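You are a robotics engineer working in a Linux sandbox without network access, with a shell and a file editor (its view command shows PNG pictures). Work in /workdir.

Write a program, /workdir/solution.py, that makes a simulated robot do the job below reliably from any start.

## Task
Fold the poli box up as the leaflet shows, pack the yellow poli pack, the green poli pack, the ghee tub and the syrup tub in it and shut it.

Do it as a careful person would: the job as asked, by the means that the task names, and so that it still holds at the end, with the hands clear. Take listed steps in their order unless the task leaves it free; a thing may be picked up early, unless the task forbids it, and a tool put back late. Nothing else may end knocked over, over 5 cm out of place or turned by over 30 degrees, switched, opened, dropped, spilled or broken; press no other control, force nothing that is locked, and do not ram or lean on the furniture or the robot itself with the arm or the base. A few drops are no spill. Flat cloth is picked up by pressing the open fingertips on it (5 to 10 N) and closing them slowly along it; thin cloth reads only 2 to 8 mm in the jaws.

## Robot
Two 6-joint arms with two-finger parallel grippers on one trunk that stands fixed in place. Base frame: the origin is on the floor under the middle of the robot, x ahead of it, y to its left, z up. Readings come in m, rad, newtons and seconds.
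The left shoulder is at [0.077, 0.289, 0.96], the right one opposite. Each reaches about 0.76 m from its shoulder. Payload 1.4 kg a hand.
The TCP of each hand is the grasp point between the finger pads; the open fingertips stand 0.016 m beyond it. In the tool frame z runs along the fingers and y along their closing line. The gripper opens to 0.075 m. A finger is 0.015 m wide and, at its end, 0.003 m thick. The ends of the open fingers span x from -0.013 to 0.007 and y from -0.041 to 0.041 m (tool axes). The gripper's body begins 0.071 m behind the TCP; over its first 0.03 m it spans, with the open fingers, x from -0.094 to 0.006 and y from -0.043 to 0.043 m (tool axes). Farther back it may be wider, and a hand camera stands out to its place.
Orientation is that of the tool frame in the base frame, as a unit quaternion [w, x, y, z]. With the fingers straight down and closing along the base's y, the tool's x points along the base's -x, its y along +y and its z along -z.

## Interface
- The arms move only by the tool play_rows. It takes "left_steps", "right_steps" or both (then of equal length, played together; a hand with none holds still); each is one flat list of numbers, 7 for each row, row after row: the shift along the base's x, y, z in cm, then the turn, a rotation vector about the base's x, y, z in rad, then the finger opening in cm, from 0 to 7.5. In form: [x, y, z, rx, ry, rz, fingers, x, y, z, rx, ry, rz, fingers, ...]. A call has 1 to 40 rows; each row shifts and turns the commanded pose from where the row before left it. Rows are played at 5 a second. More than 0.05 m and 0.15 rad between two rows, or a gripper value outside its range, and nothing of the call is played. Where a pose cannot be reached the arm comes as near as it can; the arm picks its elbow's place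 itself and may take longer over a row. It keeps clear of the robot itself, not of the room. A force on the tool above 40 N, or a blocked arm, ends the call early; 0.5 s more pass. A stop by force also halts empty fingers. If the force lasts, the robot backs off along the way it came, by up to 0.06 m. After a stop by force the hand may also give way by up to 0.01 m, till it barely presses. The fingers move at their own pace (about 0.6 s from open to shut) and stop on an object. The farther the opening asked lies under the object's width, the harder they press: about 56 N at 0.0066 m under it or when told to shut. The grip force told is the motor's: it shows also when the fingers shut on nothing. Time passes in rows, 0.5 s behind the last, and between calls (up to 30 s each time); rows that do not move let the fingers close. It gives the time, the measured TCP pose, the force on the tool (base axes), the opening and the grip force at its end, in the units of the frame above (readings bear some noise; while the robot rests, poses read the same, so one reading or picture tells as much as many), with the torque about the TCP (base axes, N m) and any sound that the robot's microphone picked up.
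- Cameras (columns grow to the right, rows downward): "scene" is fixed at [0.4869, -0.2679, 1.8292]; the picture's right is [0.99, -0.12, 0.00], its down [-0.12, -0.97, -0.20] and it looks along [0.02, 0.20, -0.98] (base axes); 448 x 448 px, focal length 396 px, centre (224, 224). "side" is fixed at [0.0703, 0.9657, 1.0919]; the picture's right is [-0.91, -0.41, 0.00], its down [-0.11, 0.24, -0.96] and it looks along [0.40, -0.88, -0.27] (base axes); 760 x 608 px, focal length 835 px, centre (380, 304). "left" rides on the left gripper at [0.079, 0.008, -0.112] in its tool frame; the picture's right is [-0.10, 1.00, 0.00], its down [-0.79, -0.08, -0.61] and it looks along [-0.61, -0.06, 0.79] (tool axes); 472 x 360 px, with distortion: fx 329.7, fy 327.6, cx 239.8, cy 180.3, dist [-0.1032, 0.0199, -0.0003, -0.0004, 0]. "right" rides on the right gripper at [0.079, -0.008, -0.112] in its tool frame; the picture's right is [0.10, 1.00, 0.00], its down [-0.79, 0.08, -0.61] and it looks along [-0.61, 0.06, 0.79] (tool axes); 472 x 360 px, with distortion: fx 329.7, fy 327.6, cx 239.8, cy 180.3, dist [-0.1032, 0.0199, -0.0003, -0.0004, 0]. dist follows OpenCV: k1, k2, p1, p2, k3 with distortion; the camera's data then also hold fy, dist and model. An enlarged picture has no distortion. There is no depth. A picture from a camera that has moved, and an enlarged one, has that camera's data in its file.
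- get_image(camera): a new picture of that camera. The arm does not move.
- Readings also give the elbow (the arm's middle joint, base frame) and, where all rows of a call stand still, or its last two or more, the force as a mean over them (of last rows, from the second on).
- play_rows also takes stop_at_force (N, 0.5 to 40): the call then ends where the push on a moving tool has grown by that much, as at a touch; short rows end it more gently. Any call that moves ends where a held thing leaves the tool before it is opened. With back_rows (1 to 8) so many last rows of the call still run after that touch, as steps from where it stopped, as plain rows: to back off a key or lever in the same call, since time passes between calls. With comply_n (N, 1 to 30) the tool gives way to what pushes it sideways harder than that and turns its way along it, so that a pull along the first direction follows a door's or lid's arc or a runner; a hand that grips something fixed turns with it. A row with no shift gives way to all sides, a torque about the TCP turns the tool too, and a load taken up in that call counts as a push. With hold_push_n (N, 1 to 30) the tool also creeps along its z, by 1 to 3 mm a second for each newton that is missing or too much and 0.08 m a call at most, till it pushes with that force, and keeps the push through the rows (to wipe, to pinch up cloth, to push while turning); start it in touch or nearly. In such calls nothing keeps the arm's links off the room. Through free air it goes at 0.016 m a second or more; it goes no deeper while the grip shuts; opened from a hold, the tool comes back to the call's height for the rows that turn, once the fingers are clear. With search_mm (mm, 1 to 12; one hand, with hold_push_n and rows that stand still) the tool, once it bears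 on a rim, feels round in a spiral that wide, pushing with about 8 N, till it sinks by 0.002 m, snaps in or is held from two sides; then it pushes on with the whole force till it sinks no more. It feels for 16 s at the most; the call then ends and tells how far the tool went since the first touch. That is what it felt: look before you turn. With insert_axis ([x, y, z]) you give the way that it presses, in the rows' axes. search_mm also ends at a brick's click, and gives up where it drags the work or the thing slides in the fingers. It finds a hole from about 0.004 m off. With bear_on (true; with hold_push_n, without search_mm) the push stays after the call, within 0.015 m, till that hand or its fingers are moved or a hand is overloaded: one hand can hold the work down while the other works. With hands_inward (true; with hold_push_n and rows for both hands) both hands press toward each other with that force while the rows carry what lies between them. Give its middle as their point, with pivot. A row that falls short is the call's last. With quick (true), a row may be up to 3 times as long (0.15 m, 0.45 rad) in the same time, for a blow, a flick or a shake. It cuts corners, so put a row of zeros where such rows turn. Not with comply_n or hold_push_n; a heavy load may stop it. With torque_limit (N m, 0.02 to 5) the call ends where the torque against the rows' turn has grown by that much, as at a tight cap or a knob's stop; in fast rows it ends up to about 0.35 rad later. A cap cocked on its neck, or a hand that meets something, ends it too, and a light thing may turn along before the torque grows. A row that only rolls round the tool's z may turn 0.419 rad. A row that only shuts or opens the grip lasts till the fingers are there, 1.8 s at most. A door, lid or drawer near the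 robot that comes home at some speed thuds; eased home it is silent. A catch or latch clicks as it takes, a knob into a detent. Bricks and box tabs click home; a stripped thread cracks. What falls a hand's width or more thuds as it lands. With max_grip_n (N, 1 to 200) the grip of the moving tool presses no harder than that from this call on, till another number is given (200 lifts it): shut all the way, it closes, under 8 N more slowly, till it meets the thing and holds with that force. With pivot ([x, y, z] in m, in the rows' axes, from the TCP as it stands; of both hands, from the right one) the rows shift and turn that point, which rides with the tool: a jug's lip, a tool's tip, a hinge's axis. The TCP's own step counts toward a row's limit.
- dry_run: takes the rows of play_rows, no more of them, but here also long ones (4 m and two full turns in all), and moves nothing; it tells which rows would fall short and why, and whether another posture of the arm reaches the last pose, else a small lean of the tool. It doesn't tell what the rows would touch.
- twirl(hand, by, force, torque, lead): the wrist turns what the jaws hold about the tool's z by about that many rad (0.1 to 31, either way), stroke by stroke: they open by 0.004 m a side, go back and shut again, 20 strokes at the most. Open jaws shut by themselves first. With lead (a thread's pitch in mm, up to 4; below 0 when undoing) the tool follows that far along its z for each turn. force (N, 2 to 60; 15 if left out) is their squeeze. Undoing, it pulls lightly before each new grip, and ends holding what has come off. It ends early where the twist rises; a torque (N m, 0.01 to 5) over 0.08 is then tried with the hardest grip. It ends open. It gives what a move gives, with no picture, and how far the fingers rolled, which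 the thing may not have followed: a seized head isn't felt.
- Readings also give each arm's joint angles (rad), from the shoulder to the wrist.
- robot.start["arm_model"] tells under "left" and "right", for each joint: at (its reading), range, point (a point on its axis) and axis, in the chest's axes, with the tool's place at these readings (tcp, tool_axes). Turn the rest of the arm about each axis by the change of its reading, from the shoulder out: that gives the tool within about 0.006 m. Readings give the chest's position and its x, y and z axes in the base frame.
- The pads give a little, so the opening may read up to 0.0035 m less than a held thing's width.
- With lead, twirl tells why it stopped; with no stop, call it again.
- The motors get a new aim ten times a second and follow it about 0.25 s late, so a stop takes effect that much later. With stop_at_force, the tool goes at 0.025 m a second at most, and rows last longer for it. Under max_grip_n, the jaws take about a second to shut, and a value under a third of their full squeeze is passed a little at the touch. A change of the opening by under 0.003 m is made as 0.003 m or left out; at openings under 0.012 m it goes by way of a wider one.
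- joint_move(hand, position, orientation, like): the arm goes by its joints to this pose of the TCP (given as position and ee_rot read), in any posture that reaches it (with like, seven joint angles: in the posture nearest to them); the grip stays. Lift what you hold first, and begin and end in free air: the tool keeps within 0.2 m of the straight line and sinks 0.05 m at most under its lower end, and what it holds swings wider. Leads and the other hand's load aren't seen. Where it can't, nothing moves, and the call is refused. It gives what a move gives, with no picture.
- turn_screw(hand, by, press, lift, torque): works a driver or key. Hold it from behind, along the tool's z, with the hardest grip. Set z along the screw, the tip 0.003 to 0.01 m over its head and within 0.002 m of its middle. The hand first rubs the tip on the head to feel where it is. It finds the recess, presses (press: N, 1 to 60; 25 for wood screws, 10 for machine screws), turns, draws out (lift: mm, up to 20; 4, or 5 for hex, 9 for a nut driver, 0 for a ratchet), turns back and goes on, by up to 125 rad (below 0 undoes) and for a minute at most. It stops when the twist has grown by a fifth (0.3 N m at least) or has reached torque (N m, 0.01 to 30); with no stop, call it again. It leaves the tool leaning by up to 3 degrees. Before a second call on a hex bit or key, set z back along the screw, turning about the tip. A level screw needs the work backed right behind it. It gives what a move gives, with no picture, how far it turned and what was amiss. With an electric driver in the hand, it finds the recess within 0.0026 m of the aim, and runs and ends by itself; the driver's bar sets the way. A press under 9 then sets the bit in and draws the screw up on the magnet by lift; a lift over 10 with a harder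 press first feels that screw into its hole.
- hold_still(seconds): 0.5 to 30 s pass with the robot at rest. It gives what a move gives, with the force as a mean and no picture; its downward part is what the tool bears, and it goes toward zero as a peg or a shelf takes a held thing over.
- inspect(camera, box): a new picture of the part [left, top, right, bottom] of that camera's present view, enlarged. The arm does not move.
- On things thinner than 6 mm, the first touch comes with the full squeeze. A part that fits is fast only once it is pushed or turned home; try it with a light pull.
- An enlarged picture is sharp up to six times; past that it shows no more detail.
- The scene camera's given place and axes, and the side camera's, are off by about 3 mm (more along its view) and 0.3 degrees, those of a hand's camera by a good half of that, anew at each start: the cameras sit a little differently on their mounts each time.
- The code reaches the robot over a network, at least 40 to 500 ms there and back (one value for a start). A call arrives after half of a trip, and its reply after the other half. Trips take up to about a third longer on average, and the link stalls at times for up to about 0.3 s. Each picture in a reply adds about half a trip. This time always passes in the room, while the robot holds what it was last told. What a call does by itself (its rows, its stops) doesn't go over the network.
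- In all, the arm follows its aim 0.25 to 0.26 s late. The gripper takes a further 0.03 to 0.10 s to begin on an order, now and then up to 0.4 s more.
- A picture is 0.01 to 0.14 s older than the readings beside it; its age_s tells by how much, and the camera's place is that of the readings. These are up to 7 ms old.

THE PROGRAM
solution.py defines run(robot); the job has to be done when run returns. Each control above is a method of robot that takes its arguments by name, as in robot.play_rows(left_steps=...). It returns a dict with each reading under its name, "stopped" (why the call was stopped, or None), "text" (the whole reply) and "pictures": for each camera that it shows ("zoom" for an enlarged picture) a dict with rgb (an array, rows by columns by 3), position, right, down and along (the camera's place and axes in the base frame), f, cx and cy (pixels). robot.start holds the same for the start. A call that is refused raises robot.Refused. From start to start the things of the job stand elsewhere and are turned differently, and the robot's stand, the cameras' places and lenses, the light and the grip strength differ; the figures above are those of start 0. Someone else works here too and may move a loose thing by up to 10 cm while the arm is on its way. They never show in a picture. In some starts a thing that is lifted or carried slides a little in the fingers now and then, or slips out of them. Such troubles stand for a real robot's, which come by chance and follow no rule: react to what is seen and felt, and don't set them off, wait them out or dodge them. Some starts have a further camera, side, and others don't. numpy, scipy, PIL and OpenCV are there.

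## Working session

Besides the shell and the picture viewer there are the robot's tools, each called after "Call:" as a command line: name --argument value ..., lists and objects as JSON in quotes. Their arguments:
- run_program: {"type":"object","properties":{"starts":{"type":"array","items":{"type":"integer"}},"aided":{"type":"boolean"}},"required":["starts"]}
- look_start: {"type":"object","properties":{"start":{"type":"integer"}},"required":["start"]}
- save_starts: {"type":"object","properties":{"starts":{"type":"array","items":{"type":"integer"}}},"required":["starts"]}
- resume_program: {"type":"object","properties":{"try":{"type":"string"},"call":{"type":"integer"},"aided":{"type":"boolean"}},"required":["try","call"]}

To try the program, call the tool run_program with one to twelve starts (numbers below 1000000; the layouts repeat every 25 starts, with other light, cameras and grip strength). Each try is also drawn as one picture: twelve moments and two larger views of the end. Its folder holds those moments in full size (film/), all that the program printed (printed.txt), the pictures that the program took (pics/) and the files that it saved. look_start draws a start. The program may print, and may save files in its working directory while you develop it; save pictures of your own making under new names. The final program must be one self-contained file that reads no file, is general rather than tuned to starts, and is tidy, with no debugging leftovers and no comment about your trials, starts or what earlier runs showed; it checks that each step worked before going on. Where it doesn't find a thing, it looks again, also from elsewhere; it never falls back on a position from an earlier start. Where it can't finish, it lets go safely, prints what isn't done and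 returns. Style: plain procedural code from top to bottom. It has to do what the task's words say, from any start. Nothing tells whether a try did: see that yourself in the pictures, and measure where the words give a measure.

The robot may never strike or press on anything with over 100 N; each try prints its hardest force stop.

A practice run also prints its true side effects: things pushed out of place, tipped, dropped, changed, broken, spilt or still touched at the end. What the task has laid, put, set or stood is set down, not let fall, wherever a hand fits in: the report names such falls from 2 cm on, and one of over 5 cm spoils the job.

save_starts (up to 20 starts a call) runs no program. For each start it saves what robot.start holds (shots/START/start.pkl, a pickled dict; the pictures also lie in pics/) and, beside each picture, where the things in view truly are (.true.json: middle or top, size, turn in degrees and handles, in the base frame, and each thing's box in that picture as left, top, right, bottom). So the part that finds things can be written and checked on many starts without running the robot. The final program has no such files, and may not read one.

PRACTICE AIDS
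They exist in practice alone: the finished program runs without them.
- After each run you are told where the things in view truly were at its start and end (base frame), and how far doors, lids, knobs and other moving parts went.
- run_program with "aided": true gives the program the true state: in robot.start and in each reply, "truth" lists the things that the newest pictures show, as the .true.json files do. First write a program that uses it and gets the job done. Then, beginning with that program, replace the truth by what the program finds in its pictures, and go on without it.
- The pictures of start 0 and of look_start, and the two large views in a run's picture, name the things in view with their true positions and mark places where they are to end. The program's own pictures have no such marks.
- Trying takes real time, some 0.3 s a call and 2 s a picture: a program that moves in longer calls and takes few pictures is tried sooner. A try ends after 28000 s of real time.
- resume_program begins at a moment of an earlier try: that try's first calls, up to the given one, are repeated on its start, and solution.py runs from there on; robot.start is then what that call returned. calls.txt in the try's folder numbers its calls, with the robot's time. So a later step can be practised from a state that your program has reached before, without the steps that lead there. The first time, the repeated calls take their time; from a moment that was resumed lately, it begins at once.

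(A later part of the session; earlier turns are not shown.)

View /workdir/tmp/sheet0.png

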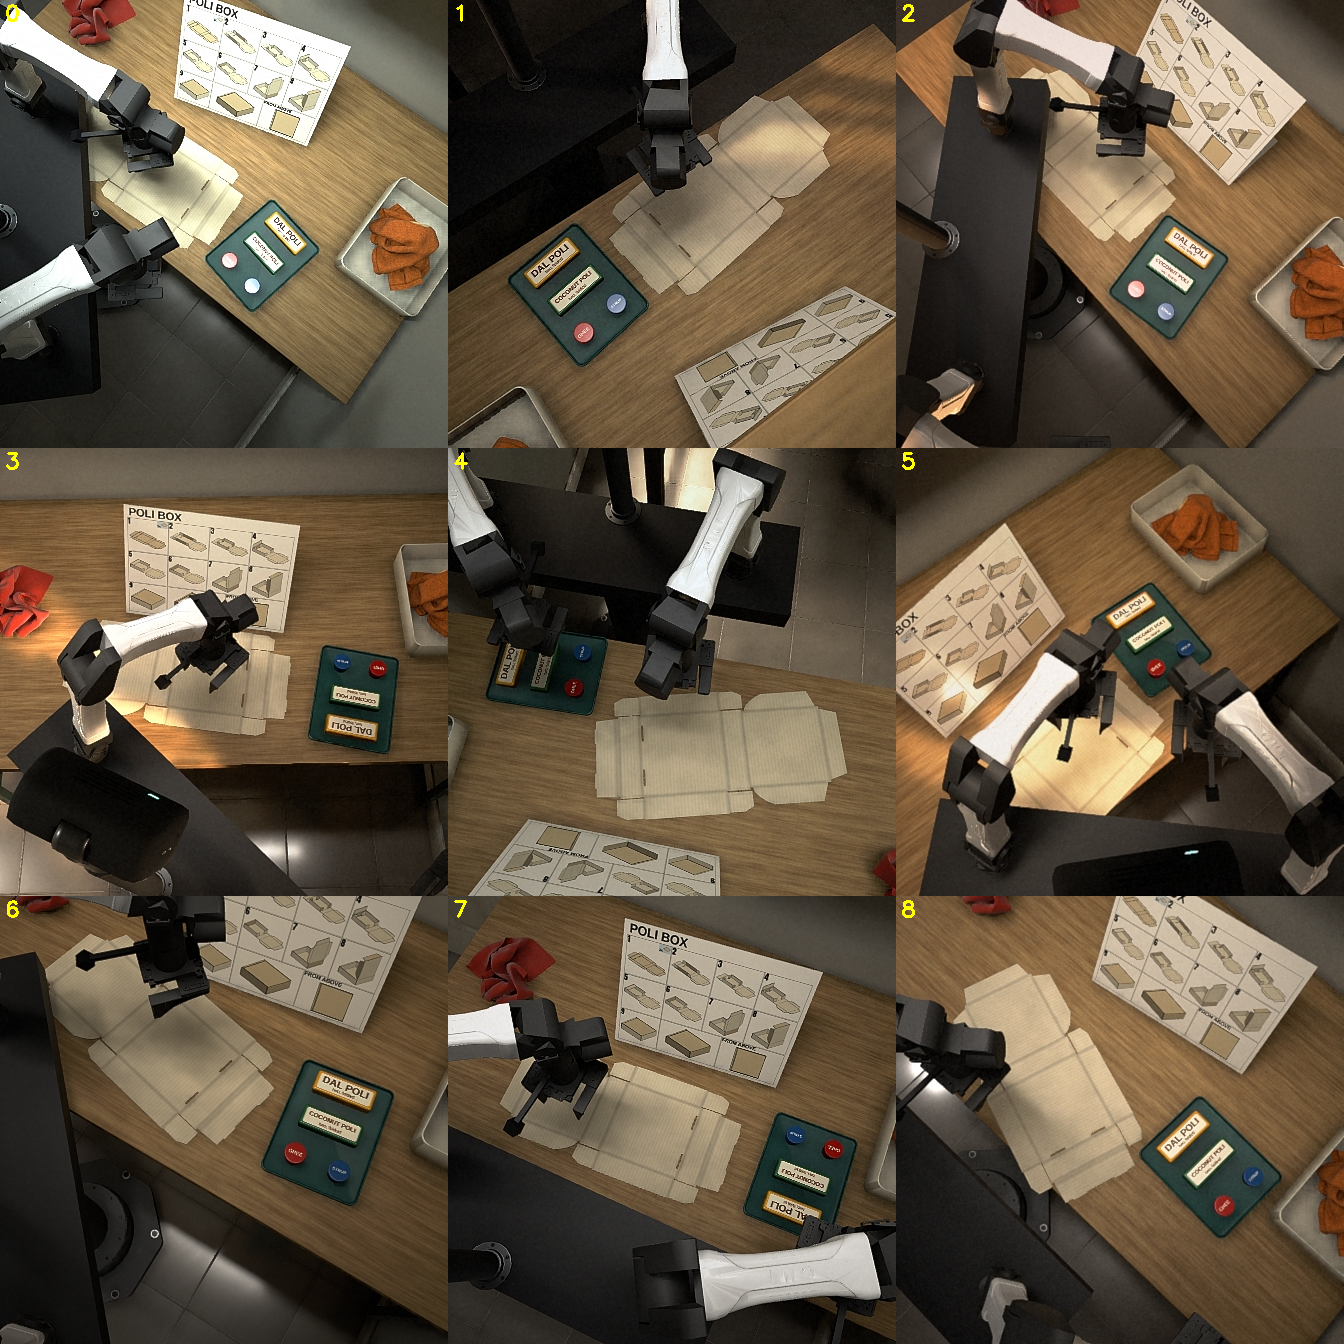

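View /workdir/tmp/sheet9.png

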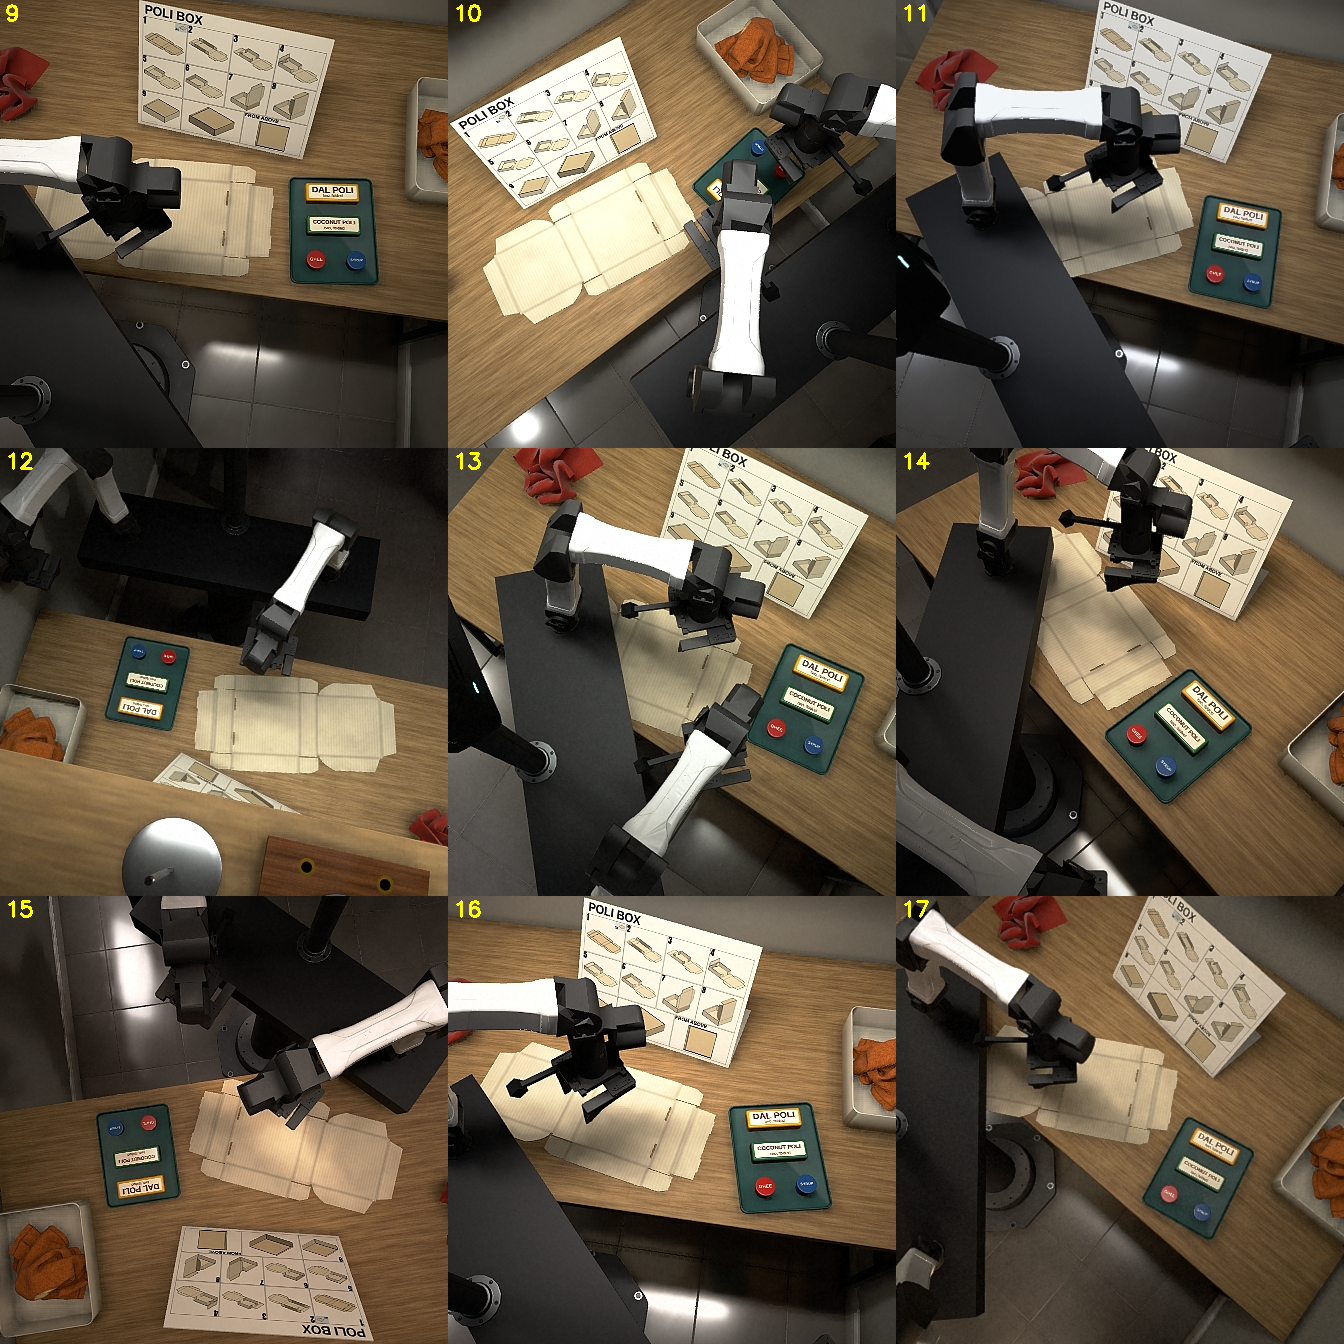

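View /workdir/tmp/sheet18.png

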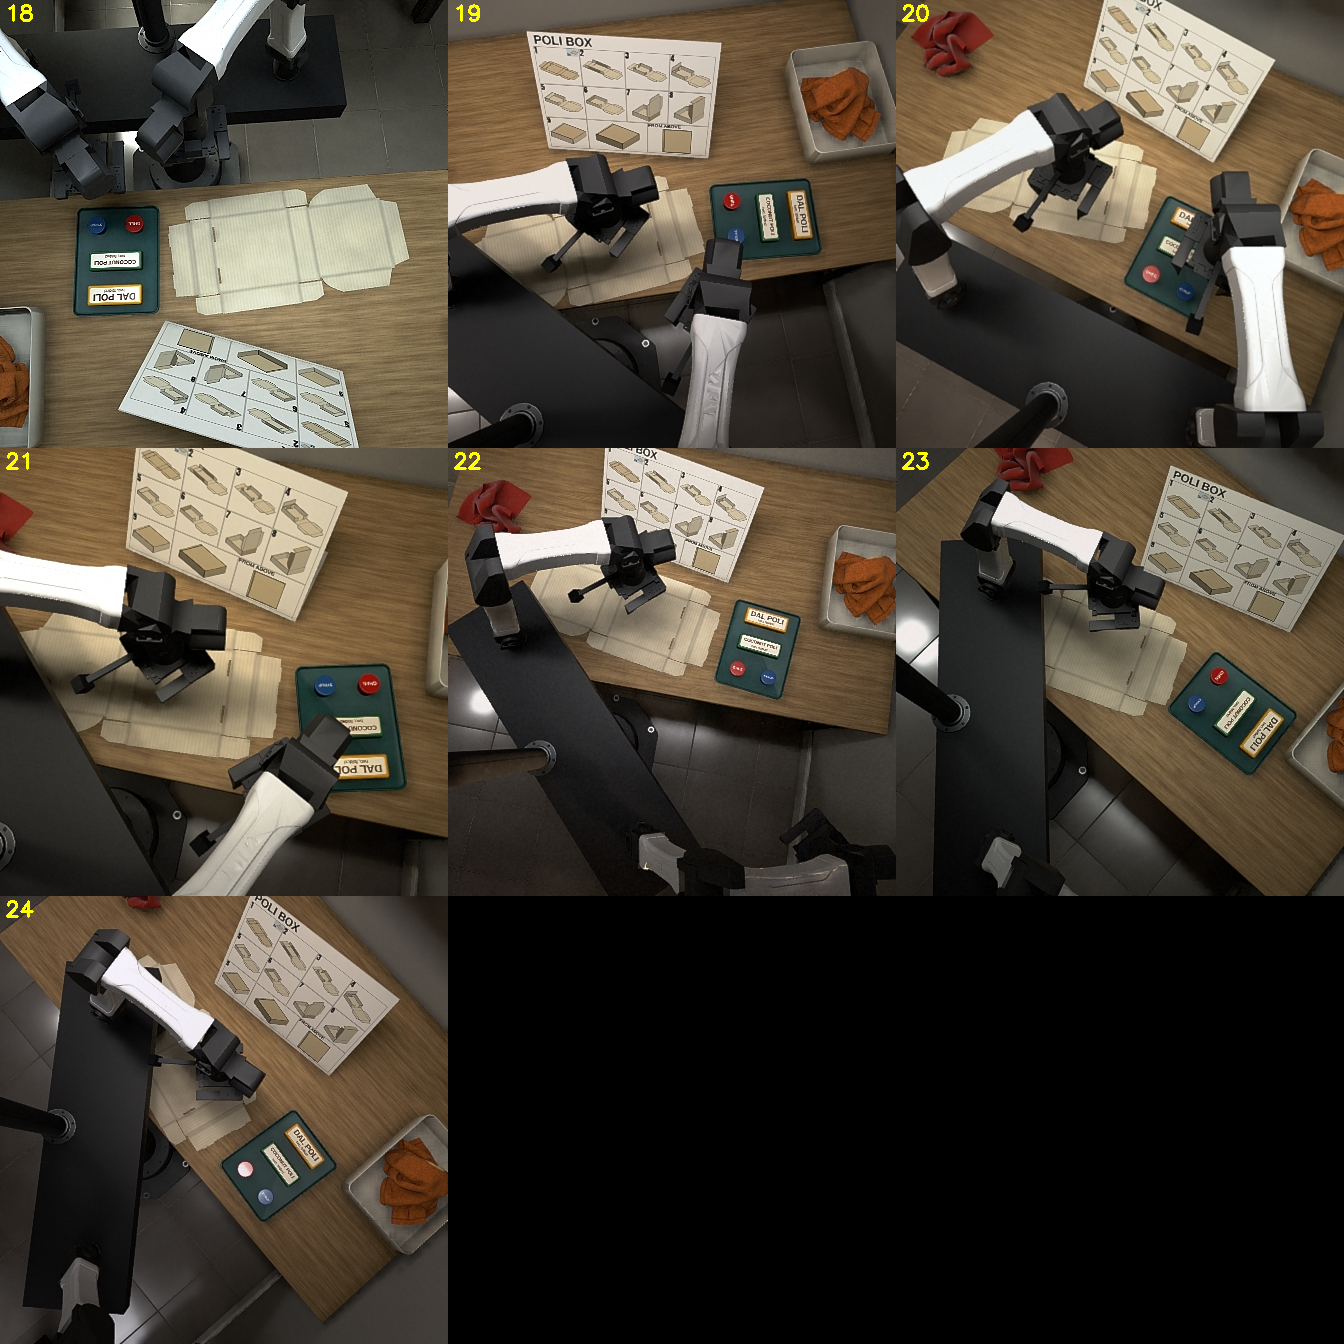

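```bash
cd /workdir; cat > solution.py <<'E'
import numpy as np
def run(robot):
    print([a for a in dir(robot) if not a.startswith('_')])
    for box in ([135,0,240,100],[235,10,340,110],[135,60,240,165],[225,65,330,165],[130,0,340,170]):
        r=robot.inspect(camera='scene',box=box)
        print(r['text'], {k:(v.shape if hasattr(v,'shape') and v.size>5 else v) for k,v in r['pictures']['zoom'].items()})
E
```

```text
(no output)
```

Call:
run_program --starts '[9]' --aided true

```text
start 9: the program ran to its end; ended at 1 s after 5 calls; force stops 0; side effects: none; picture: runs/003_start9/film.png
truly, at the start (base frame, m): poli box middle [0.43, 0.156, 0.741], turned 48.0 degrees; poli pack middle [0.731, -0.012, 0.757], turned -39.0 degrees; poli box inside top [0.429, 0.157, 0.743], turned 48.0 degrees; poli pack middle [0.681, -0.075, 0.757], turned -39.0 degrees; ghee tub middle [0.593, -0.113, 0.759], turned -39.0 degrees; syrup tub middle [0.663, -0.169, 0.759], turned -39.0 degrees; poli box left back ear middle [0.263, 0.152, 0.741], turned to 0.0 degrees (shut 90.0, open 0.0); poli box left side middle [0.352, 0.071, 0.741], turned to 0.0 degrees (shut 90.0, open 0.0); poli box left lid wing middle [0.182, 0.239, 0.741], turned to 0.0 degrees (shut 90.0, open 0.0); poli box back wall middle [0.341, 0.237, 0.741], turned to -0.0 degrees (shut 90.0, open 0.0); poli box lid middle [0.255, 0.315, 0.741], turned to 0.0 degrees (shut 90.0, open 0.0); poli box left front ear middle [0.443, -0.012, 0.741], turned to -0.0 degrees (shut 90.0, open 0.0); poli box right back ear middle [0.419, 0.322, 0.741], turned to 0.0 degrees (shut 90.0, open 0.0); poli box front wall middle [0.519, 0.075, 0.741], turned to -0.0 degrees (shut 90.0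, open 0.0); poli box right side middle [0.508, 0.242, 0.741], turned to 0.0 degrees (shut 90.0, open 0.0); poli box lid flap middle [0.173, 0.39, 0.741], turned to 0.0 degrees (shut 90.0, open 0.0)
truly, at the end (base frame, m): poli box middle [0.43, 0.156, 0.741], turned 48.0 degrees; poli pack middle [0.731, -0.012, 0.757], turned -39.0 degrees; poli box inside top [0.429, 0.157, 0.743], turned 48.0 degrees; poli pack middle [0.681, -0.075, 0.757], turned -39.0 degrees; ghee tub middle [0.593, -0.113, 0.759], turned -39.0 degrees; syrup tub middle [0.663, -0.169, 0.759], turned -39.0 degrees; poli box left back ear middle [0.263, 0.152, 0.741], turned to 0.0 degrees (shut 90.0, open 0.0); poli box left side middle [0.352, 0.071, 0.741], turned to 0.0 degrees (shut 90.0, open 0.0); poli box left lid wing middle [0.182, 0.239, 0.741], turned to 0.0 degrees (shut 90.0, open 0.0); poli box back wall middle [0.341, 0.237, 0.741], turned to -0.0 degrees (shut 90.0, open 0.0); poli box lid middle [0.255, 0.315, 0.741], turned to 0.0 degrees (shut 90.0, open 0.0); poli box left front ear middle [0.443, -0.012, 0.741], turned to -0.0 degrees (shut 90.0, open 0.0); poli box right back ear middle [0.419, 0.322, 0.741], turned to 0.0 degrees (shut 90.0, open 0.0); poli box front wall middle [0.519, 0.075, 0.741], turned to -0.0 degrees (shut 90.0, open 0.0); poli box right side middle [0.508, 0.242, 0.741], turned to 0.0 degrees (shut 90.0, open 0.0); poli box lid flap middle [0.173, 0.39, 0.741], turned to 0.0 degrees (shut 90.0, open 0.0)
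truly, parts that move: poli box left back ear turns from 90 (shut) to 0 (open) degrees: 0 at the start, 0 to 0 on the way, 0 at the end; poli box left side turns from 90 (shut) to 0 (open) degrees: 0 at the start, 0 to 0 on the way, 0 at the end; poli box left lid wing turns from 90 (shut) to 0 (open) degrees: 0 at the start, 0 to 0 on the way, 0 at the end; poli box back wall turns from 90 (shut) to 0 (open) degrees: -0 at the start, -0 to -0 on the way, -0 at the end; poli box lid turns from 90 (shut) to 0 (open) degrees: 0 at the start, 0 to 0 on the way, 0 at the end; poli box left front ear turns from 90 (shut) to 0 (open) degrees: -0 at the start, -0 to -0 on the way, -0 at the end; poli box right back ear turns from 90 (shut) to 0 (open) degrees: 0 at the start, 0 to 0 on the way, 0 at the end; poli box front wall turns from 90 (shut) to 0 (open) degrees: -0 at the start, -0 to -0 on the way, -0 at the end
['Refused', 'start']
4.27 times; it has an f, cx and cy of its own {'position': array([ 0.2563, -0.2121,  1.877 ]), 'right': array([ 0.8002, -0.5998,  0.    ]), 'down': array([-0.5695, -0.7597, -0.3138]), 'along': array([ 0.1882,  0.2511, -0.9495]), 'f': 2157.7, 'cx': 379.7, 'cy': 955.7, 'age_s': 0.051, 'rgb': (448, 448, 3)}
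4.27 times; it has an f, cx and cy of its own {'position': array([ 0.2563, -0.2121,  1.877 ]), 'right': array([ 0.8002, -0.5998,  0.    ]), 'down': array([-0.5695, -0.7597, -0.3138]), 'along': array([ 0.1882,  0.2511, -0.9495]), 'f': 2157.7, 'cx': -46.9, 'cy': 923.7, 'age_s': 0.026, 'rgb': (448, 448, 3)}
4.27 times; it has an f, cx and cy of its own {'position': array([ 0.2563, -0.2121,  1.877 ]), 'right': array([ 0.8002, -0.5998,  0.    ]), 'down': array([-0.5695, -0.7597, -0.3138]), 'along': array([ 0.1882,  0.2511, -0.9495]), 'f': 2157.7, 'cx': 379.7, 'cy': 699.7, 'age_s': 0.028, 'rgb': (448, 448, 3)}
4.27 times; it has an f, cx and cy of its own {'position': array([ 0.2563, -0.2121,  1.877 ]), 'right': array([ 0.8002, -0.5998,  0.    ]), 'down': array([-0.5695, -0.7597, -0.3138]), 'along': array([ 0.1882,  0.2511, -0.9495]), 'f': 2157.7, 'cx': -4.3, 'cy': 689.1, 'age_s': 0.027, 'rgb': (448, 448, 3)}
2.13 times; it has an f, cx and cy of its own {'position': array([ 0.2563, -0.2121,  1.877 ]), 'right': array([ 0.8002, -0.5998,  0.    ]), 'down': array([-0.5695, -0.7597, -0.3138]), 'along': array([ 0.1882,  0.2511, -0.9495]), 'f': 1078.8, 'cx': 200.5, 'cy': 477.9, 'age_s': 0.029, 'rgb': (448, 448, 3)}
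```

```bash
cd /workdir; ls runs/003_start9 runs/003_start9/*/; cat runs/003_start9/calls.txt; python3 -c "
import cv2,glob,numpy as np
f=sorted(glob.glob('runs/003_start9/pics/*zoom*.png'));print(f)
i=[cv2.resize(cv2.imread(x),None,fx=1.6,fy=1.6,interpolation=cv2.INTER_CUBIC) for x in f]
cv2.imwrite('tmp/a.png',np.vstack([np.hstack(i[:2]),np.hstack(i[2:4])]))"
```

```text
runs/003_start9:
calls.txt
film
film.png
pics
printed.txt
solution.py

runs/003_start9/film/:
00_0s.png
01_0s.png
02_0s.png
03_0s.png
04_0s.png
05_0s.png
06_1s.png
07_1s.png
08_1s.png
09_1s.png
10_1s.png
11_1s.png

runs/003_start9/pics/:
000_left.json
000_left.png
000_right.json
000_right.png
000_scene.json
000_scene.png
000_side.json
000_side.png
001_zoom.json
001_zoom.png
002_zoom.json
002_zoom.png
003_zoom.json
003_zoom.png
004_zoom.json
004_zoom.png
005_zoom.json
005_zoom.png
1 0.1 s inspect
2 0.5 s inspect
3 0.7 s inspect
4 1.0 s inspect
5 1.3 s inspect
['runs/003_start9/pics/001_zoom.png', 'runs/003_start9/pics/002_zoom.png', 'runs/003_start9/pics/003_zoom.png', 'runs/003_start9/pics/004_zoom.png', 'runs/003_start9/pics/005_zoom.png']
```

View /workdir/tmp/a.png

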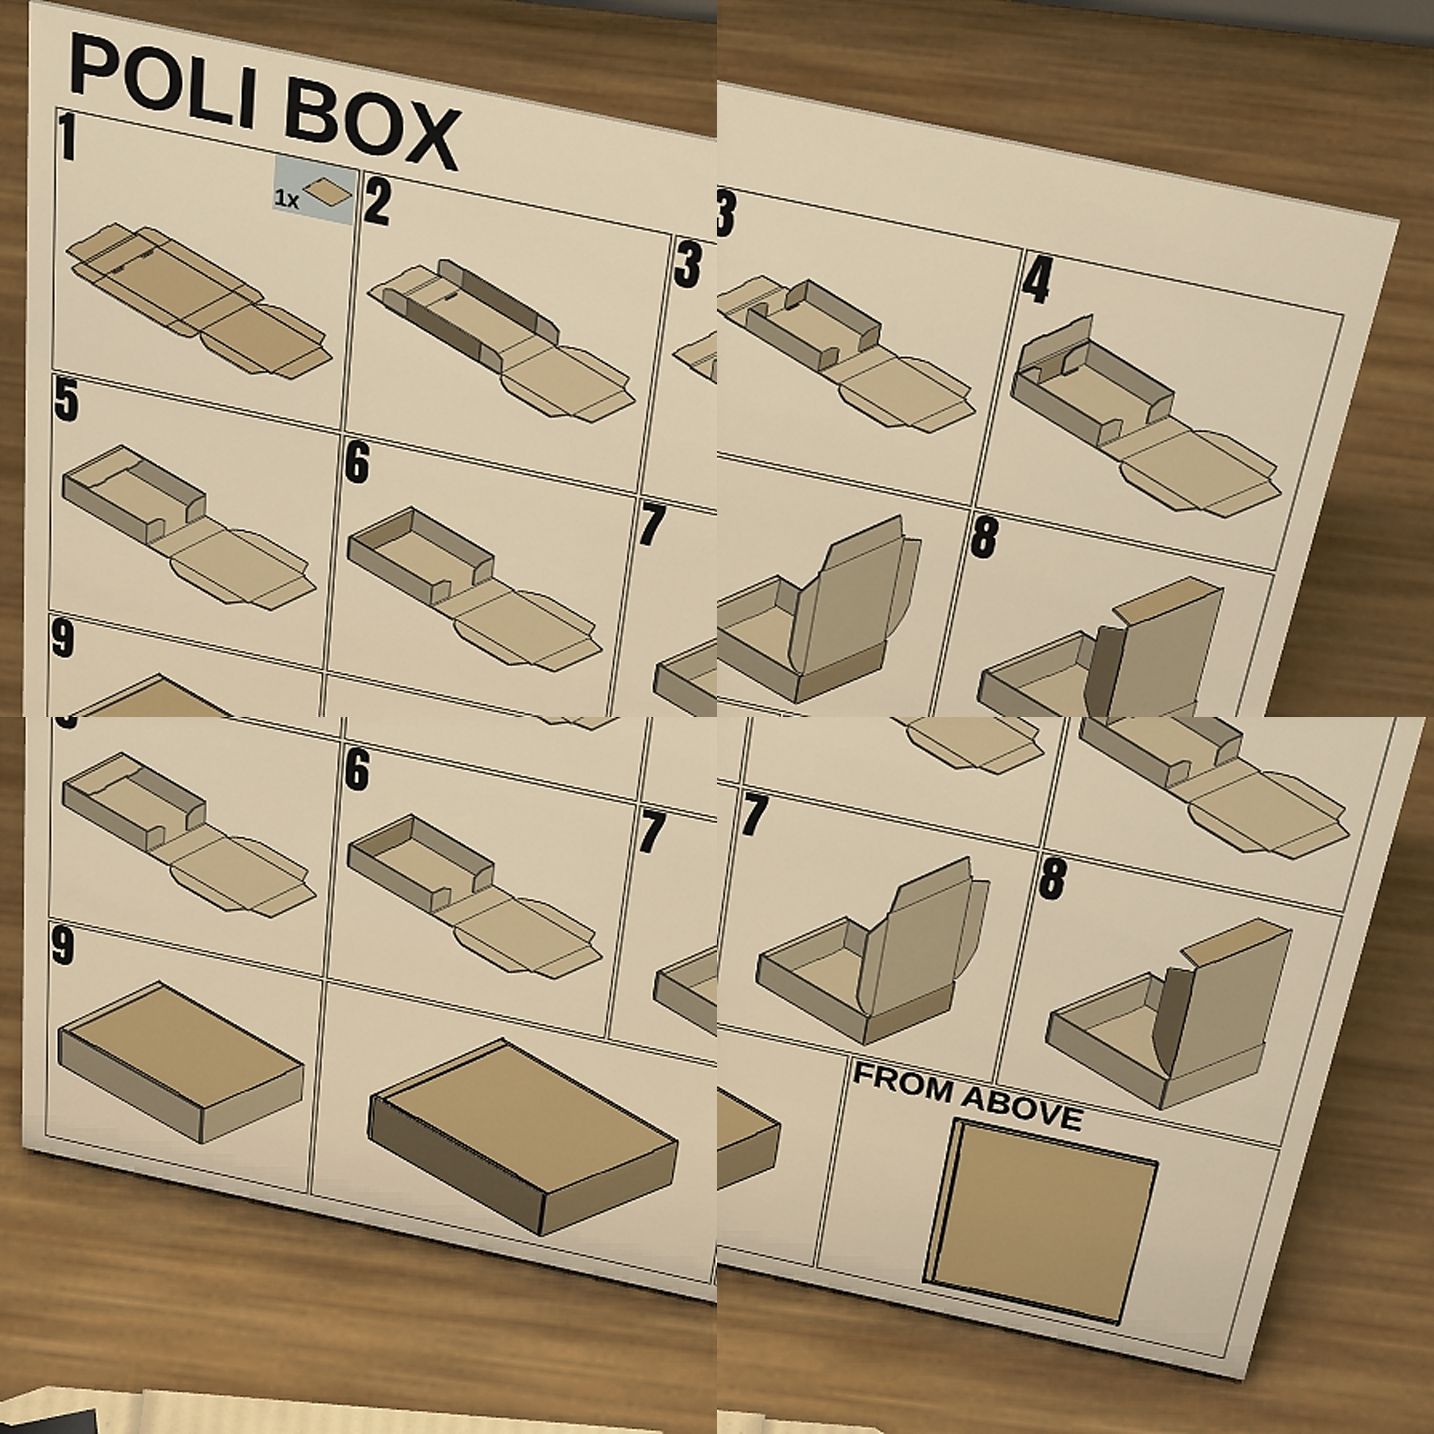

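```bash
cd /workdir; cat > solution.py <<'E'
import numpy as np, json
def run(robot):
    for box in ([140,180,410,448],[140,235,280,375],[270,235,410,375],[140,235,215,310],[140,300,215,375],[265,235,340,310],[265,300,340,375],[330,235,405,310],[330,300,405,375]):
        r=robot.inspect(camera='scene',box=box)
        if box[1]==180:
            for t in r['truth']: print(json.dumps(t))
    print(robot.start['truth'])
E
python3 - <<'E'
import json,numpy as np
acc={}
for i in range(25):
    T={}
    for c in ['scene','left','right','side']:
        for t in json.load(open(f'/workdir/shots/{i}/pics/000_{c}.true.json'))['things']:
            T[t['name']]=t
    b=T['poli box']; c=np.array(b['centre']); 
    a=np.radians(b['yaw'])
    R=np.array([[np.cos(a),np.sin(a),0],[-np.sin(a),np.cos(a),0],[0,0,1]])
    for n,t in T.items():
        if 'pivot' in t:
            acc.setdefault(n,[]).append(np.r_[R@(t['centre']-c)*1000,R@(t['pivot']-c)*1000,R@t['axis'],t['shut_open'],R@(np.array(t.get('handles',[c])[0])-c)*1000])
np.set_printoptions(precision=1,suppress=True,linewidth=200)
for n,v in acc.items(): print(n.ljust(28),len(v),np.mean(v,0))
E
```

```text
poli box back wall           24 [ -0.2 120.8   0.   -0.   96.7   0.    1.    0.    0.   90.    0.    0.    0.    0. ]
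poli box left side           25 [-115.7    0.     0.   -91.5   -0.     0.    -0.     1.     0.    90.     0.     0.     0.     0. ]
poli box left back ear       21 [-115.5  120.1    0.  -116.4   93.2    0.     1.     0.     0.    90.     0.  -105.8  140.5    0. ]
poli box right side          24 [115.8   0.3   0.   91.6  -0.    0.    0.   -1.    0.   90.    0.    0.    0.    0. ]
poli box right back ear      18 [115.3 120.3   0.  116.1  93.3   0.    1.    0.    0.   90.    0.  111.1 140.9   0. ]
poli box front wall          24 [   0.1 -120.7    0.     0.1  -96.6    0.    -1.    -0.     0.    90.     0.     0.     0.     0. ]
poli box left front ear      25 [-115.3 -122.6    0.  -116.1  -93.4    0.    -1.    -0.     0.    90.     0.  -105.7 -145.3    0. ]
poli box lid                 15 [ -0.2 236.3   0.   -0.2 144.6   0.    1.    0.    0.   90.    0.    0.    0.    0. ]
poli box wall top            22 [   0.2 -148.2    0.     0.1 -144.5    0.    -1.    -0.     0.    90.     0.     0.     0.     0. ]
poli box left lid wing       12 [-105.9  239.3    0.   -87.1  236.2    0.    -0.     1.     0.    90.     0.  -119.1  250.3    0. ]
poli box inner wall          17 [   0.3 -175.     0.     0.3 -151.5    0.    -1.    -0.     0.    90.     0.     0.3 -190.7    0. ]
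poli box right front ear     11 [ 115.8 -122.4    0.   116.4  -92.9    0.    -1.    -0.     0.    90.     0.   111.6 -145.     0. ]
poli box right lid wing      2 [104.8 240.    0.   86.3 236.8   0.    0.   -1.    0.   90.    0.  117.8 251.1   0. ]
poli box lid flap            2 [  0.6 347.5   0.    0.7 327.6   0.    1.    0.    0.   90.    0.    0.3 359.6   0. ]
```

Call:
run_program --starts '[4]' --aided true

```text
start 4: the program ran to its end; ended at 7 s after 9 calls; force stops 0; side effects: none; picture: runs/004_start4/film.png
truly, at the start (base frame, m): poli box middle [0.493, 0.247, 0.741], turned 14.0 degrees; poli pack middle [0.355, -0.195, 0.757], turned -178.0 degrees; poli box inside top [0.493, 0.249, 0.743], turned 14.0 degrees; poli pack middle [0.353, -0.115, 0.757], turned -178.0 degrees; ghee tub middle [0.396, -0.029, 0.759], turned -178.0 degrees; syrup tub middle [0.306, -0.031, 0.759], turned -178.0 degrees; order tray middle [0.353, -0.11, 0.746], turned -178.0 degrees; poli box left side middle [0.381, 0.218, 0.741], turned to 0.0 degrees (shut 90.0, open 0.0); poli box left back ear middle [0.351, 0.335, 0.741], turned to 0.0 degrees (shut 90.0, open 0.0); poli box left front ear middle [0.412, 0.1, 0.741], turned to -0.0 degrees (shut 90.0, open 0.0); poli box back wall middle [0.463, 0.364, 0.741], turned to -0.0 degrees (shut 90.0, open 0.0); poli box front wall middle [0.523, 0.13, 0.741], turned to -0.0 degrees (shut 90.0, open 0.0); poli box wall top middle [0.53, 0.103, 0.741], turned to -0.0 degrees (shut 90.0, open 0.0); poli box inner wall middle [0.537, 0.077, 0.741], turned to 0.0 degrees (shut 90.0, open 0.0); poli box left lid wing middle [0.331, 0.452, 0.741], turned to 0.0 degrees (shut 90.0, open 0.0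); poli box right side middle [0.605, 0.276, 0.741], turned to 0.0 degrees (shut 90.0, open 0.0)
truly, at the end (base frame, m): poli box middle [0.493, 0.247, 0.741], turned 14.0 degrees; poli pack middle [0.355, -0.195, 0.757], turned -178.0 degrees; poli box inside top [0.493, 0.249, 0.743], turned 14.0 degrees; poli pack middle [0.353, -0.115, 0.757], turned -178.0 degrees; ghee tub middle [0.396, -0.029, 0.759], turned -178.0 degrees; syrup tub middle [0.306, -0.031, 0.759], turned -178.0 degrees; order tray middle [0.353, -0.11, 0.746], turned -178.0 degrees; poli box left side middle [0.381, 0.218, 0.741], turned to 0.0 degrees (shut 90.0, open 0.0); poli box left back ear middle [0.351, 0.335, 0.741], turned to 0.0 degrees (shut 90.0, open 0.0); poli box left front ear middle [0.412, 0.1, 0.741], turned to -0.0 degrees (shut 90.0, open 0.0); poli box back wall middle [0.463, 0.364, 0.741], turned to -0.0 degrees (shut 90.0, open 0.0); poli box front wall middle [0.523, 0.13, 0.741], turned to -0.0 degrees (shut 90.0, open 0.0); poli box wall top middle [0.53, 0.103, 0.741], turned to -0.0 degrees (shut 90.0, open 0.0); poli box inner wall middle [0.537, 0.077, 0.741], turned to 0.0 degrees (shut 90.0, open 0.0); poli box left lid wing middle [0.331, 0.452, 0.741], turned to 0.0 degrees (shut 90.0, open 0.0); poli box right side middle [0.605, 0.276, 0.741], turned to 0.0 degrees (shut 90.0, open 0.0)
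truly, parts that move: poli box left side turns from 90 (shut) to 0 (open) degrees: 0 at the start, 0 to 0 on the way, 0 at the end; poli box left back ear turns from 90 (shut) to 0 (open) degrees: 0 at the start, 0 to 0 on the way, 0 at the end; poli box left front ear turns from 90 (shut) to 0 (open) degrees: -0 at the start, -0 to -0 on the way, -0 at the end; poli box back wall turns from 90 (shut) to 0 (open) degrees: -0 at the start, -0 to -0 on the way, -0 at the end; poli box front wall turns from 90 (shut) to 0 (open) degrees: -0 at the start, -0 to -0 on the way, -0 at the end; poli box wall top turns from 90 (shut) to 0 (open) degrees: -0 at the start, -0 to -0 on the way, -0 at the end; poli box inner wall turns from 90 (shut) to 0 (open) degrees: 0 at the start, 0 to 0 on the way, 0 at the end; poli box left lid wing turns from 90 (shut) to 0 (open) degrees: 0 at the start, 0 to 0 on the way, 0 at the end
: -178.0, 'tilt': 0, 'foot_top_z': [0.744, 0.77]}, {'name': 'poli box inside', 'top': [0.493, 0.249, 0.743], 'size': [0.156, 0.156], 'yaw': 14.0}, {'name': 'poli pack', 'centre': [0.353, -0.115, 0.757], 'size': [0.125, 0.046, 0.026], 'yaw': -178.0, 'tilt': 0, 'foot_top_z': [0.744, 0.77]}, {'name': 'ghee tub', 'centre': [0.396, -0.029, 0.759], 'size': [0.042, 0.042, 0.031], 'yaw': -178.0, 'tilt': 0, 'foot_top_z': [0.744, 0.775]}, {'name': 'syrup tub', 'centre': [0.306, -0.031, 0.759], 'size': [0.042, 0.042, 0.031], 'yaw': -178.0, 'tilt': 0, 'foot_top_z': [0.744, 0.775]}, {'name': 'order tray', 'centre': [0.353, -0.11, 0.746], 'size': [0.2, 0.26, 0.012], 'yaw': -178.0, 'tilt': 0, 'foot_top_z': [0.74, 0.752]}, {'name': 'poli box left side', 'centre': [0.381, 0.218, 0.741], 'moves': 'turns', 'axis': [-0.25, 0.97, 0.0], 'pivot': [0.405, 0.224, 0.741], 'now': 0.0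, 'shut_open': [90.0, 0.0]}, {'name': 'poli box left back ear', 'centre': [0.351, 0.335, 0.741], 'handles': [[0.356, 0.357, 0.741]], 'moves': 'turns', 'axis': [0.97, 0.25, 0.0], 'pivot': [0.357, 0.308, 0.741], 'now': 0.0, 'shut_open': [90.0, 0.0]}, {'name': 'poli box left front ear', 'centre': [0.412, 0.1, 0.741], 'handles': [[0.427, 0.08, 0.741]], 'moves': 'turns', 'axis': [-0.97, -0.25, 0.0], 'pivot': [0.404, 0.128, 0.741], 'now': -0.0, 'shut_open': [90.0, 0.0]}, {'name': 'poli box back wall', 'centre': [0.463, 0.364, 0.741], 'moves': 'turns', 'axis': [0.97, 0.25, 0.0], 'pivot': [0.469, 0.34, 0.741], 'now': -0.0, 'shut_open': [90.0, 0.0]}, {'name': 'poli box front wall', 'centre': [0.523, 0.13, 0.741], 'moves': 'turns', 'axis': [-0.97, -0.25, 0.0], 'pivot': [0.517, 0.153, 0.741], 'now': -0.0, 'shut_open': [90.0, 0.0]}, {'name': 'poli box wall top', 'centre': [0.53, 0.103, 0.741], 'moves': 'turns', 'axis': [-0.97, -0.25, 0.0], 'pivot': [0.529, 0.107, 0.741], 'now': -0.0, 'shut_open': [90.0, 0.0]}, {'name': 'poli box inner wall', 'centre': [0.537, 0.077, 0.741], 'handles': [[0.541, 0.062, 0.741]], 'moves': 'turns', 'axis': [-0.97, -0.25, 0.0], 'pivot': [0.531, 0.1, 0.741], 'now': 0.0, 'shut_open': [90.0, 0.0]}, {'name': 'poli box left lid wing', 'centre': [0.331, 0.452, 0.741], 'handles': [[0.315, 0.46, 0.741]], 'moves': 'turns', 'axis': [-0.25, 0.97, 0.0], 'pivot': [0.35, 0.454, 0.741], 'now': 0.0, 'shut_open': [90.0, 0.0]}, {'name': 'poli box right side', 'centre': [0.605, 0.276, 0.741], 'moves': 'turns', 'axis': [0.25, -0.97, 0.0], 'pivot': [0.582, 0.27, 0.741], 'now': 0.0, 'shut_open': [90.0, 0.0]}]
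```

```bash
cd /workdir; cat > tmp/rect.py <<'E'
import cv2, json, numpy as np, glob
def load(f):
    c=json.load(open(f.replace('.png','.json'))); c={k:(np.array(v) if isinstance(v,list) else v) for k,v in c.items()}
    c['rgb']=cv2.imread(f)[:,:,::-1]; return c
def proj(c,P):
    d=P-c['position']; z=d@c['along']; x=d@c['right']/z; y=d@c['down']/z
    if 'dist' in c:
        k1,k2,p1,p2,k3=c['dist']; r=x*x+y*y; g=1+k1*r+k2*r*r
        x,y=x*g+2*p1*x*y+p2*(r+2*x*x), y*g+p1*(r+2*y*y)+2*p2*x*y
    return np.stack([c['f']*x+c['cx'],c.get('fy',c['f'])*y+c['cy']],-1)
if __name__=='__main__':
    fs=sorted(glob.glob('runs/004_start4/pics/*zoom.png'))
    a=np.radians(14.3);c0=np.array([0.493,0.247,0.743])
    ex=np.array([np.cos(a),np.sin(a),0]);ey=np.array([-np.sin(a),np.cos(a),0])
    s=2.4
    Y,X=np.meshgrid(np.arange(-230,390,1/s),np.arange(-160,160,1/s))
    P=c0+(X[...,None]*ex+Y[...,None]*ey)/1000
    out=np.zeros(P.shape,np.uint8)
    for f in fs:
        c=load(f); uv=proj(c,P).astype(np.float32)-0.5
        m=(uv>2).all(-1)&(uv<445).all(-1)
        out[m]=cv2.remap(c['rgb'],uv[...,0],uv[...,1],cv2.INTER_CUBIC)[m]
    for y in range(-200,400,50): cv2.line(out,(int((y+230)*s),0),(int((y+230)*s),12),(0,255,255));cv2.putText(out,str(y),(int((y+230)*s)-10,25),0,.4,(0,255,255))
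    for x in range(-150,160,50): cv2.line(out,(0,int((x+160)*s)),(12,int((x+160)*s)),(0,255,255));cv2.putText(out,str(x),(14,int((x+160)*s)+4),0,.4,(0,255,255))
    cv2.imwrite('tmp/a.png',out[:,:,::-1])
E
python3 tmp/rect.py
```

```text
(no output)
```

View /workdir/tmp/a.png

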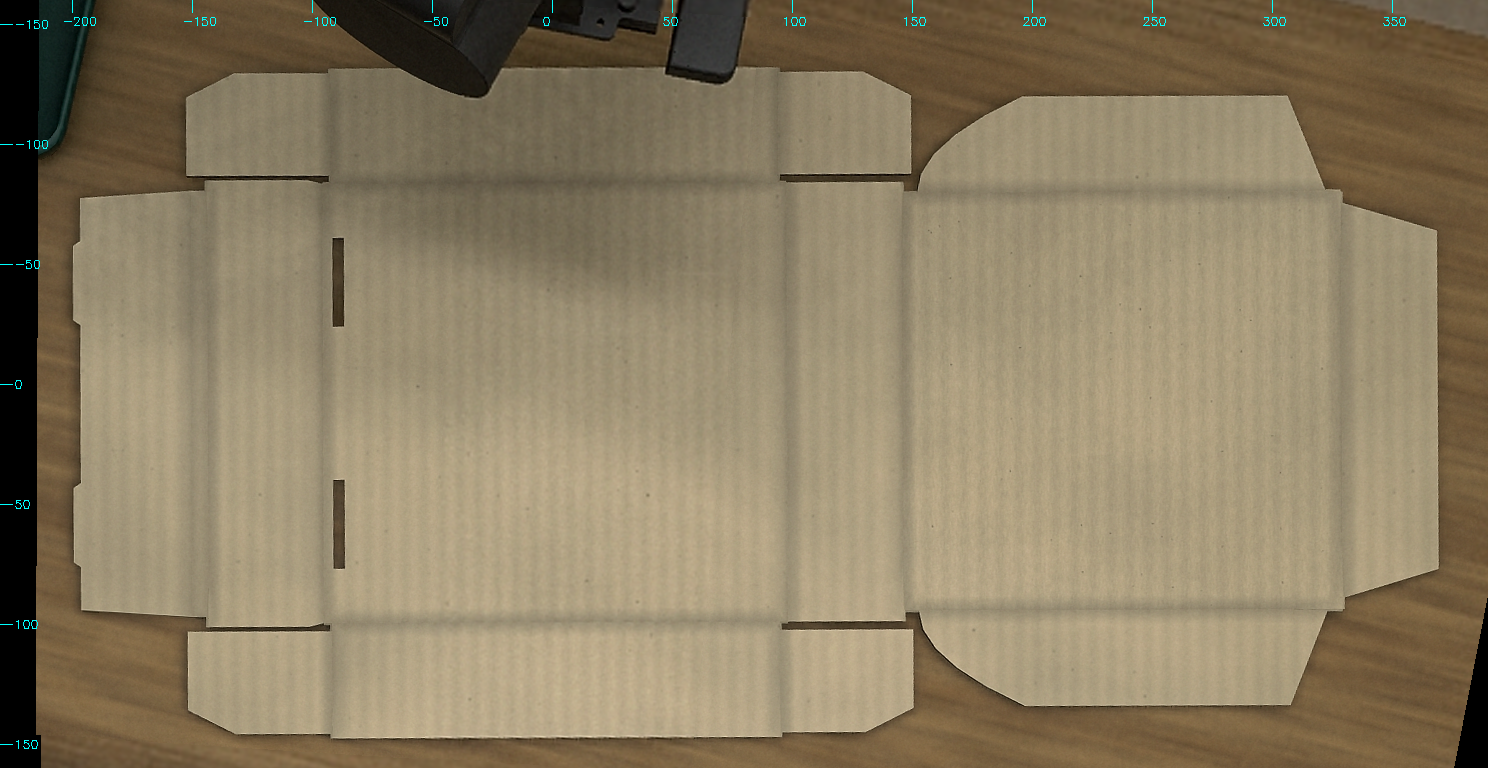

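View /workdir/runs/004_start4/film.png

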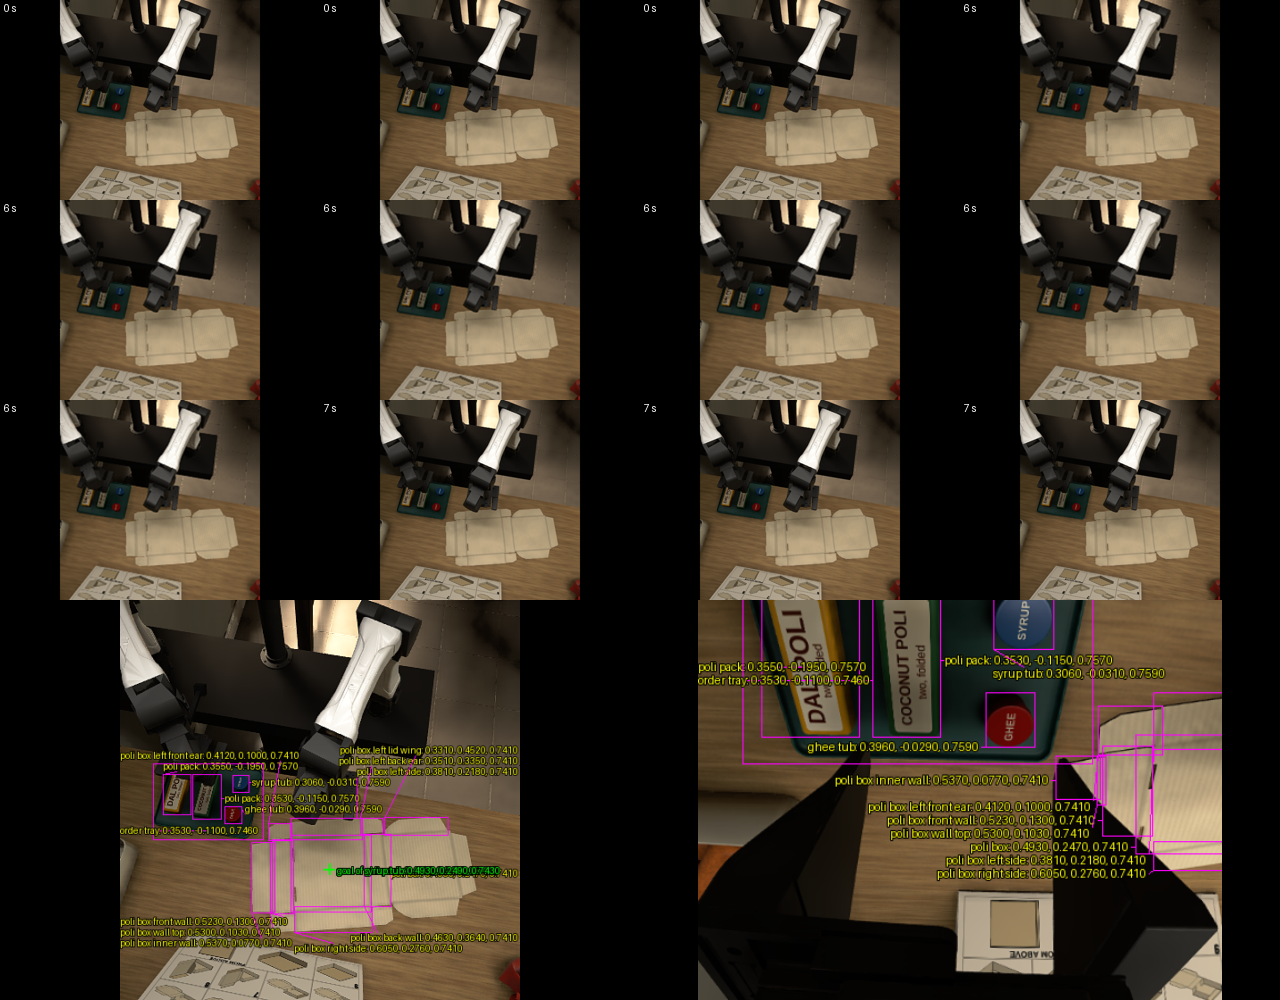

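```bash
cd /workdir; mkdir -p dev; cat > dev/base0.py <<'E'
import numpy as np, json, pickle
from scipy.spatial.transform import Rotation as Rot
np.set_printoptions(precision=4,suppress=True,linewidth=200)
def q2R(q): return Rot.from_quat([q[1],q[2],q[3],q[0]]).as_matrix()
def rv(v): return Rot.from_rotvec(v).as_matrix()
DOWN=np.diag([-1.,1,-1])
def Rz(d): return rv([0,0,np.radians(d)])
def Rx(d): return rv([np.radians(d),0,0])
def Ry(d): return rv([0,np.radians(d),0])
S={}
LOG=[]
def init(robot):
    S['robot']=robot; S['r']=robot.start
    for h in('left','right'):
        S[h]=[np.array(robot.start[h+'_position']),q2R(robot.start[h+'_ee_rot']),robot.start[h+'_finger_gap']]
def rows(h,p,R,g,n):
    p0,R0,g0=S[h]
    w=Rot.from_matrix(R@R0.T).as_rotvec()
    S[h]=[np.array(p),R,g]
    return [list(np.r_[(p-p0)*100/n,w/n,min(7.5,g*100)]) for i in range(n)]
def move(h,p=None,R=None,g=None,v=0.04,**kw):
    p0,R0,g0=S[h]
    p=p0 if p is None else np.array(p,float); R=R0 if R is None else R; g=g0 if g is None else g
    n=int(max(1,np.ceil(np.linalg.norm(p-p0)/v),np.ceil(Rot.from_matrix(R@R0.T).magnitude()/0.14)))
    rs=rows(h,p,R,g,n)
    for i in range(0,n,40):
        r=S['robot'].play_rows(**{h+'_steps':[float(x) for q in rs[i:i+40] for x in q]},**kw)
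    S['r']=r
    return r
def show(h,tag=''):
    r=S['r']
    print(tag,'t',r['t'],'cmd',S[h][0],'err mm',(np.array(r[h+'_position'])-S[h][0])*1000,'deg',np.degrees(Rot.from_matrix(q2R(r[h+'_ee_rot'])@S[h][1].T).as_rotvec()).round(1),'F',r[h+'_wrist_force'],r['stopped'])
def proj(c,P):
    d=P-c['position']; z=d@c['along']; x=d@c['right']/z; y=d@c['down']/z
    return np.stack([c['f']*x+c['cx'],c.get('fy',c['f'])*y+c['cy']],-1)
def zoom(cam,P,size):
    c=S['robot'].start['pictures'][cam]
    u=proj(c,np.array(P)); s=size/2*c['f']/((P-c['position'])@c['along'])
    H,W=c['rgb'].shape[:2]
    u=np.clip(u,s,[W-s,H-s])
    return S['robot'].inspect(camera=cam,box=[int(u[0]-s),int(u[1]-s),int(u[0]+s),int(u[1]+s)])
E
cat dev/base0.py > solution.py; cat >> solution.py <<'E'
def run(robot):
    init(robot)
    r=move('left',[0.36,0.15,0.86],DOWN); show('left'); print(r['text']); print(r.keys(), r['pictures'].keys())
    for i in range(3): move('left'); show('left','zero')
    for i in range(4): move('left',S['left'][0]+[0.002,0,0]); show('left','+2mm')
    for i in range(4): move('left',S['left'][0]-[0.002,0,0]); show('left','-2mm')
    for yaw in (-25,65,20):
        move('left',[0.36,0.15,0.86],Rz(yaw)@DOWN); show('left','yaw')
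        zoom('side',S['left'][0]+[0,0,0.05],0.22)
    move('left',[0.36,0.15,0.86],Rz(65)@DOWN,0.0); show('left','yaw')
    zoom('side',S['left'][0]+[0,0,0.02],0.12)
    robot.get_image(camera='left')
    r=robot.dry_run(left_steps=[40,0,0,0,0,0,7.5]); print(r['text'])
    r=move('left',[0.36,0.15,0.74],DOWN,0.0,v=0.005,stop_at_force=6); show('left','touch'); print(r['text'])
    for i in range(3): move('left'); show('left','zero')
    for i in range(5): move('left',S['left'][0]-[0,0,0.004]); show('left','-4z')
    move('left',S['left'][0]+[0,0,0.05]); show('left','up')
E
```

```text
(no output)
```

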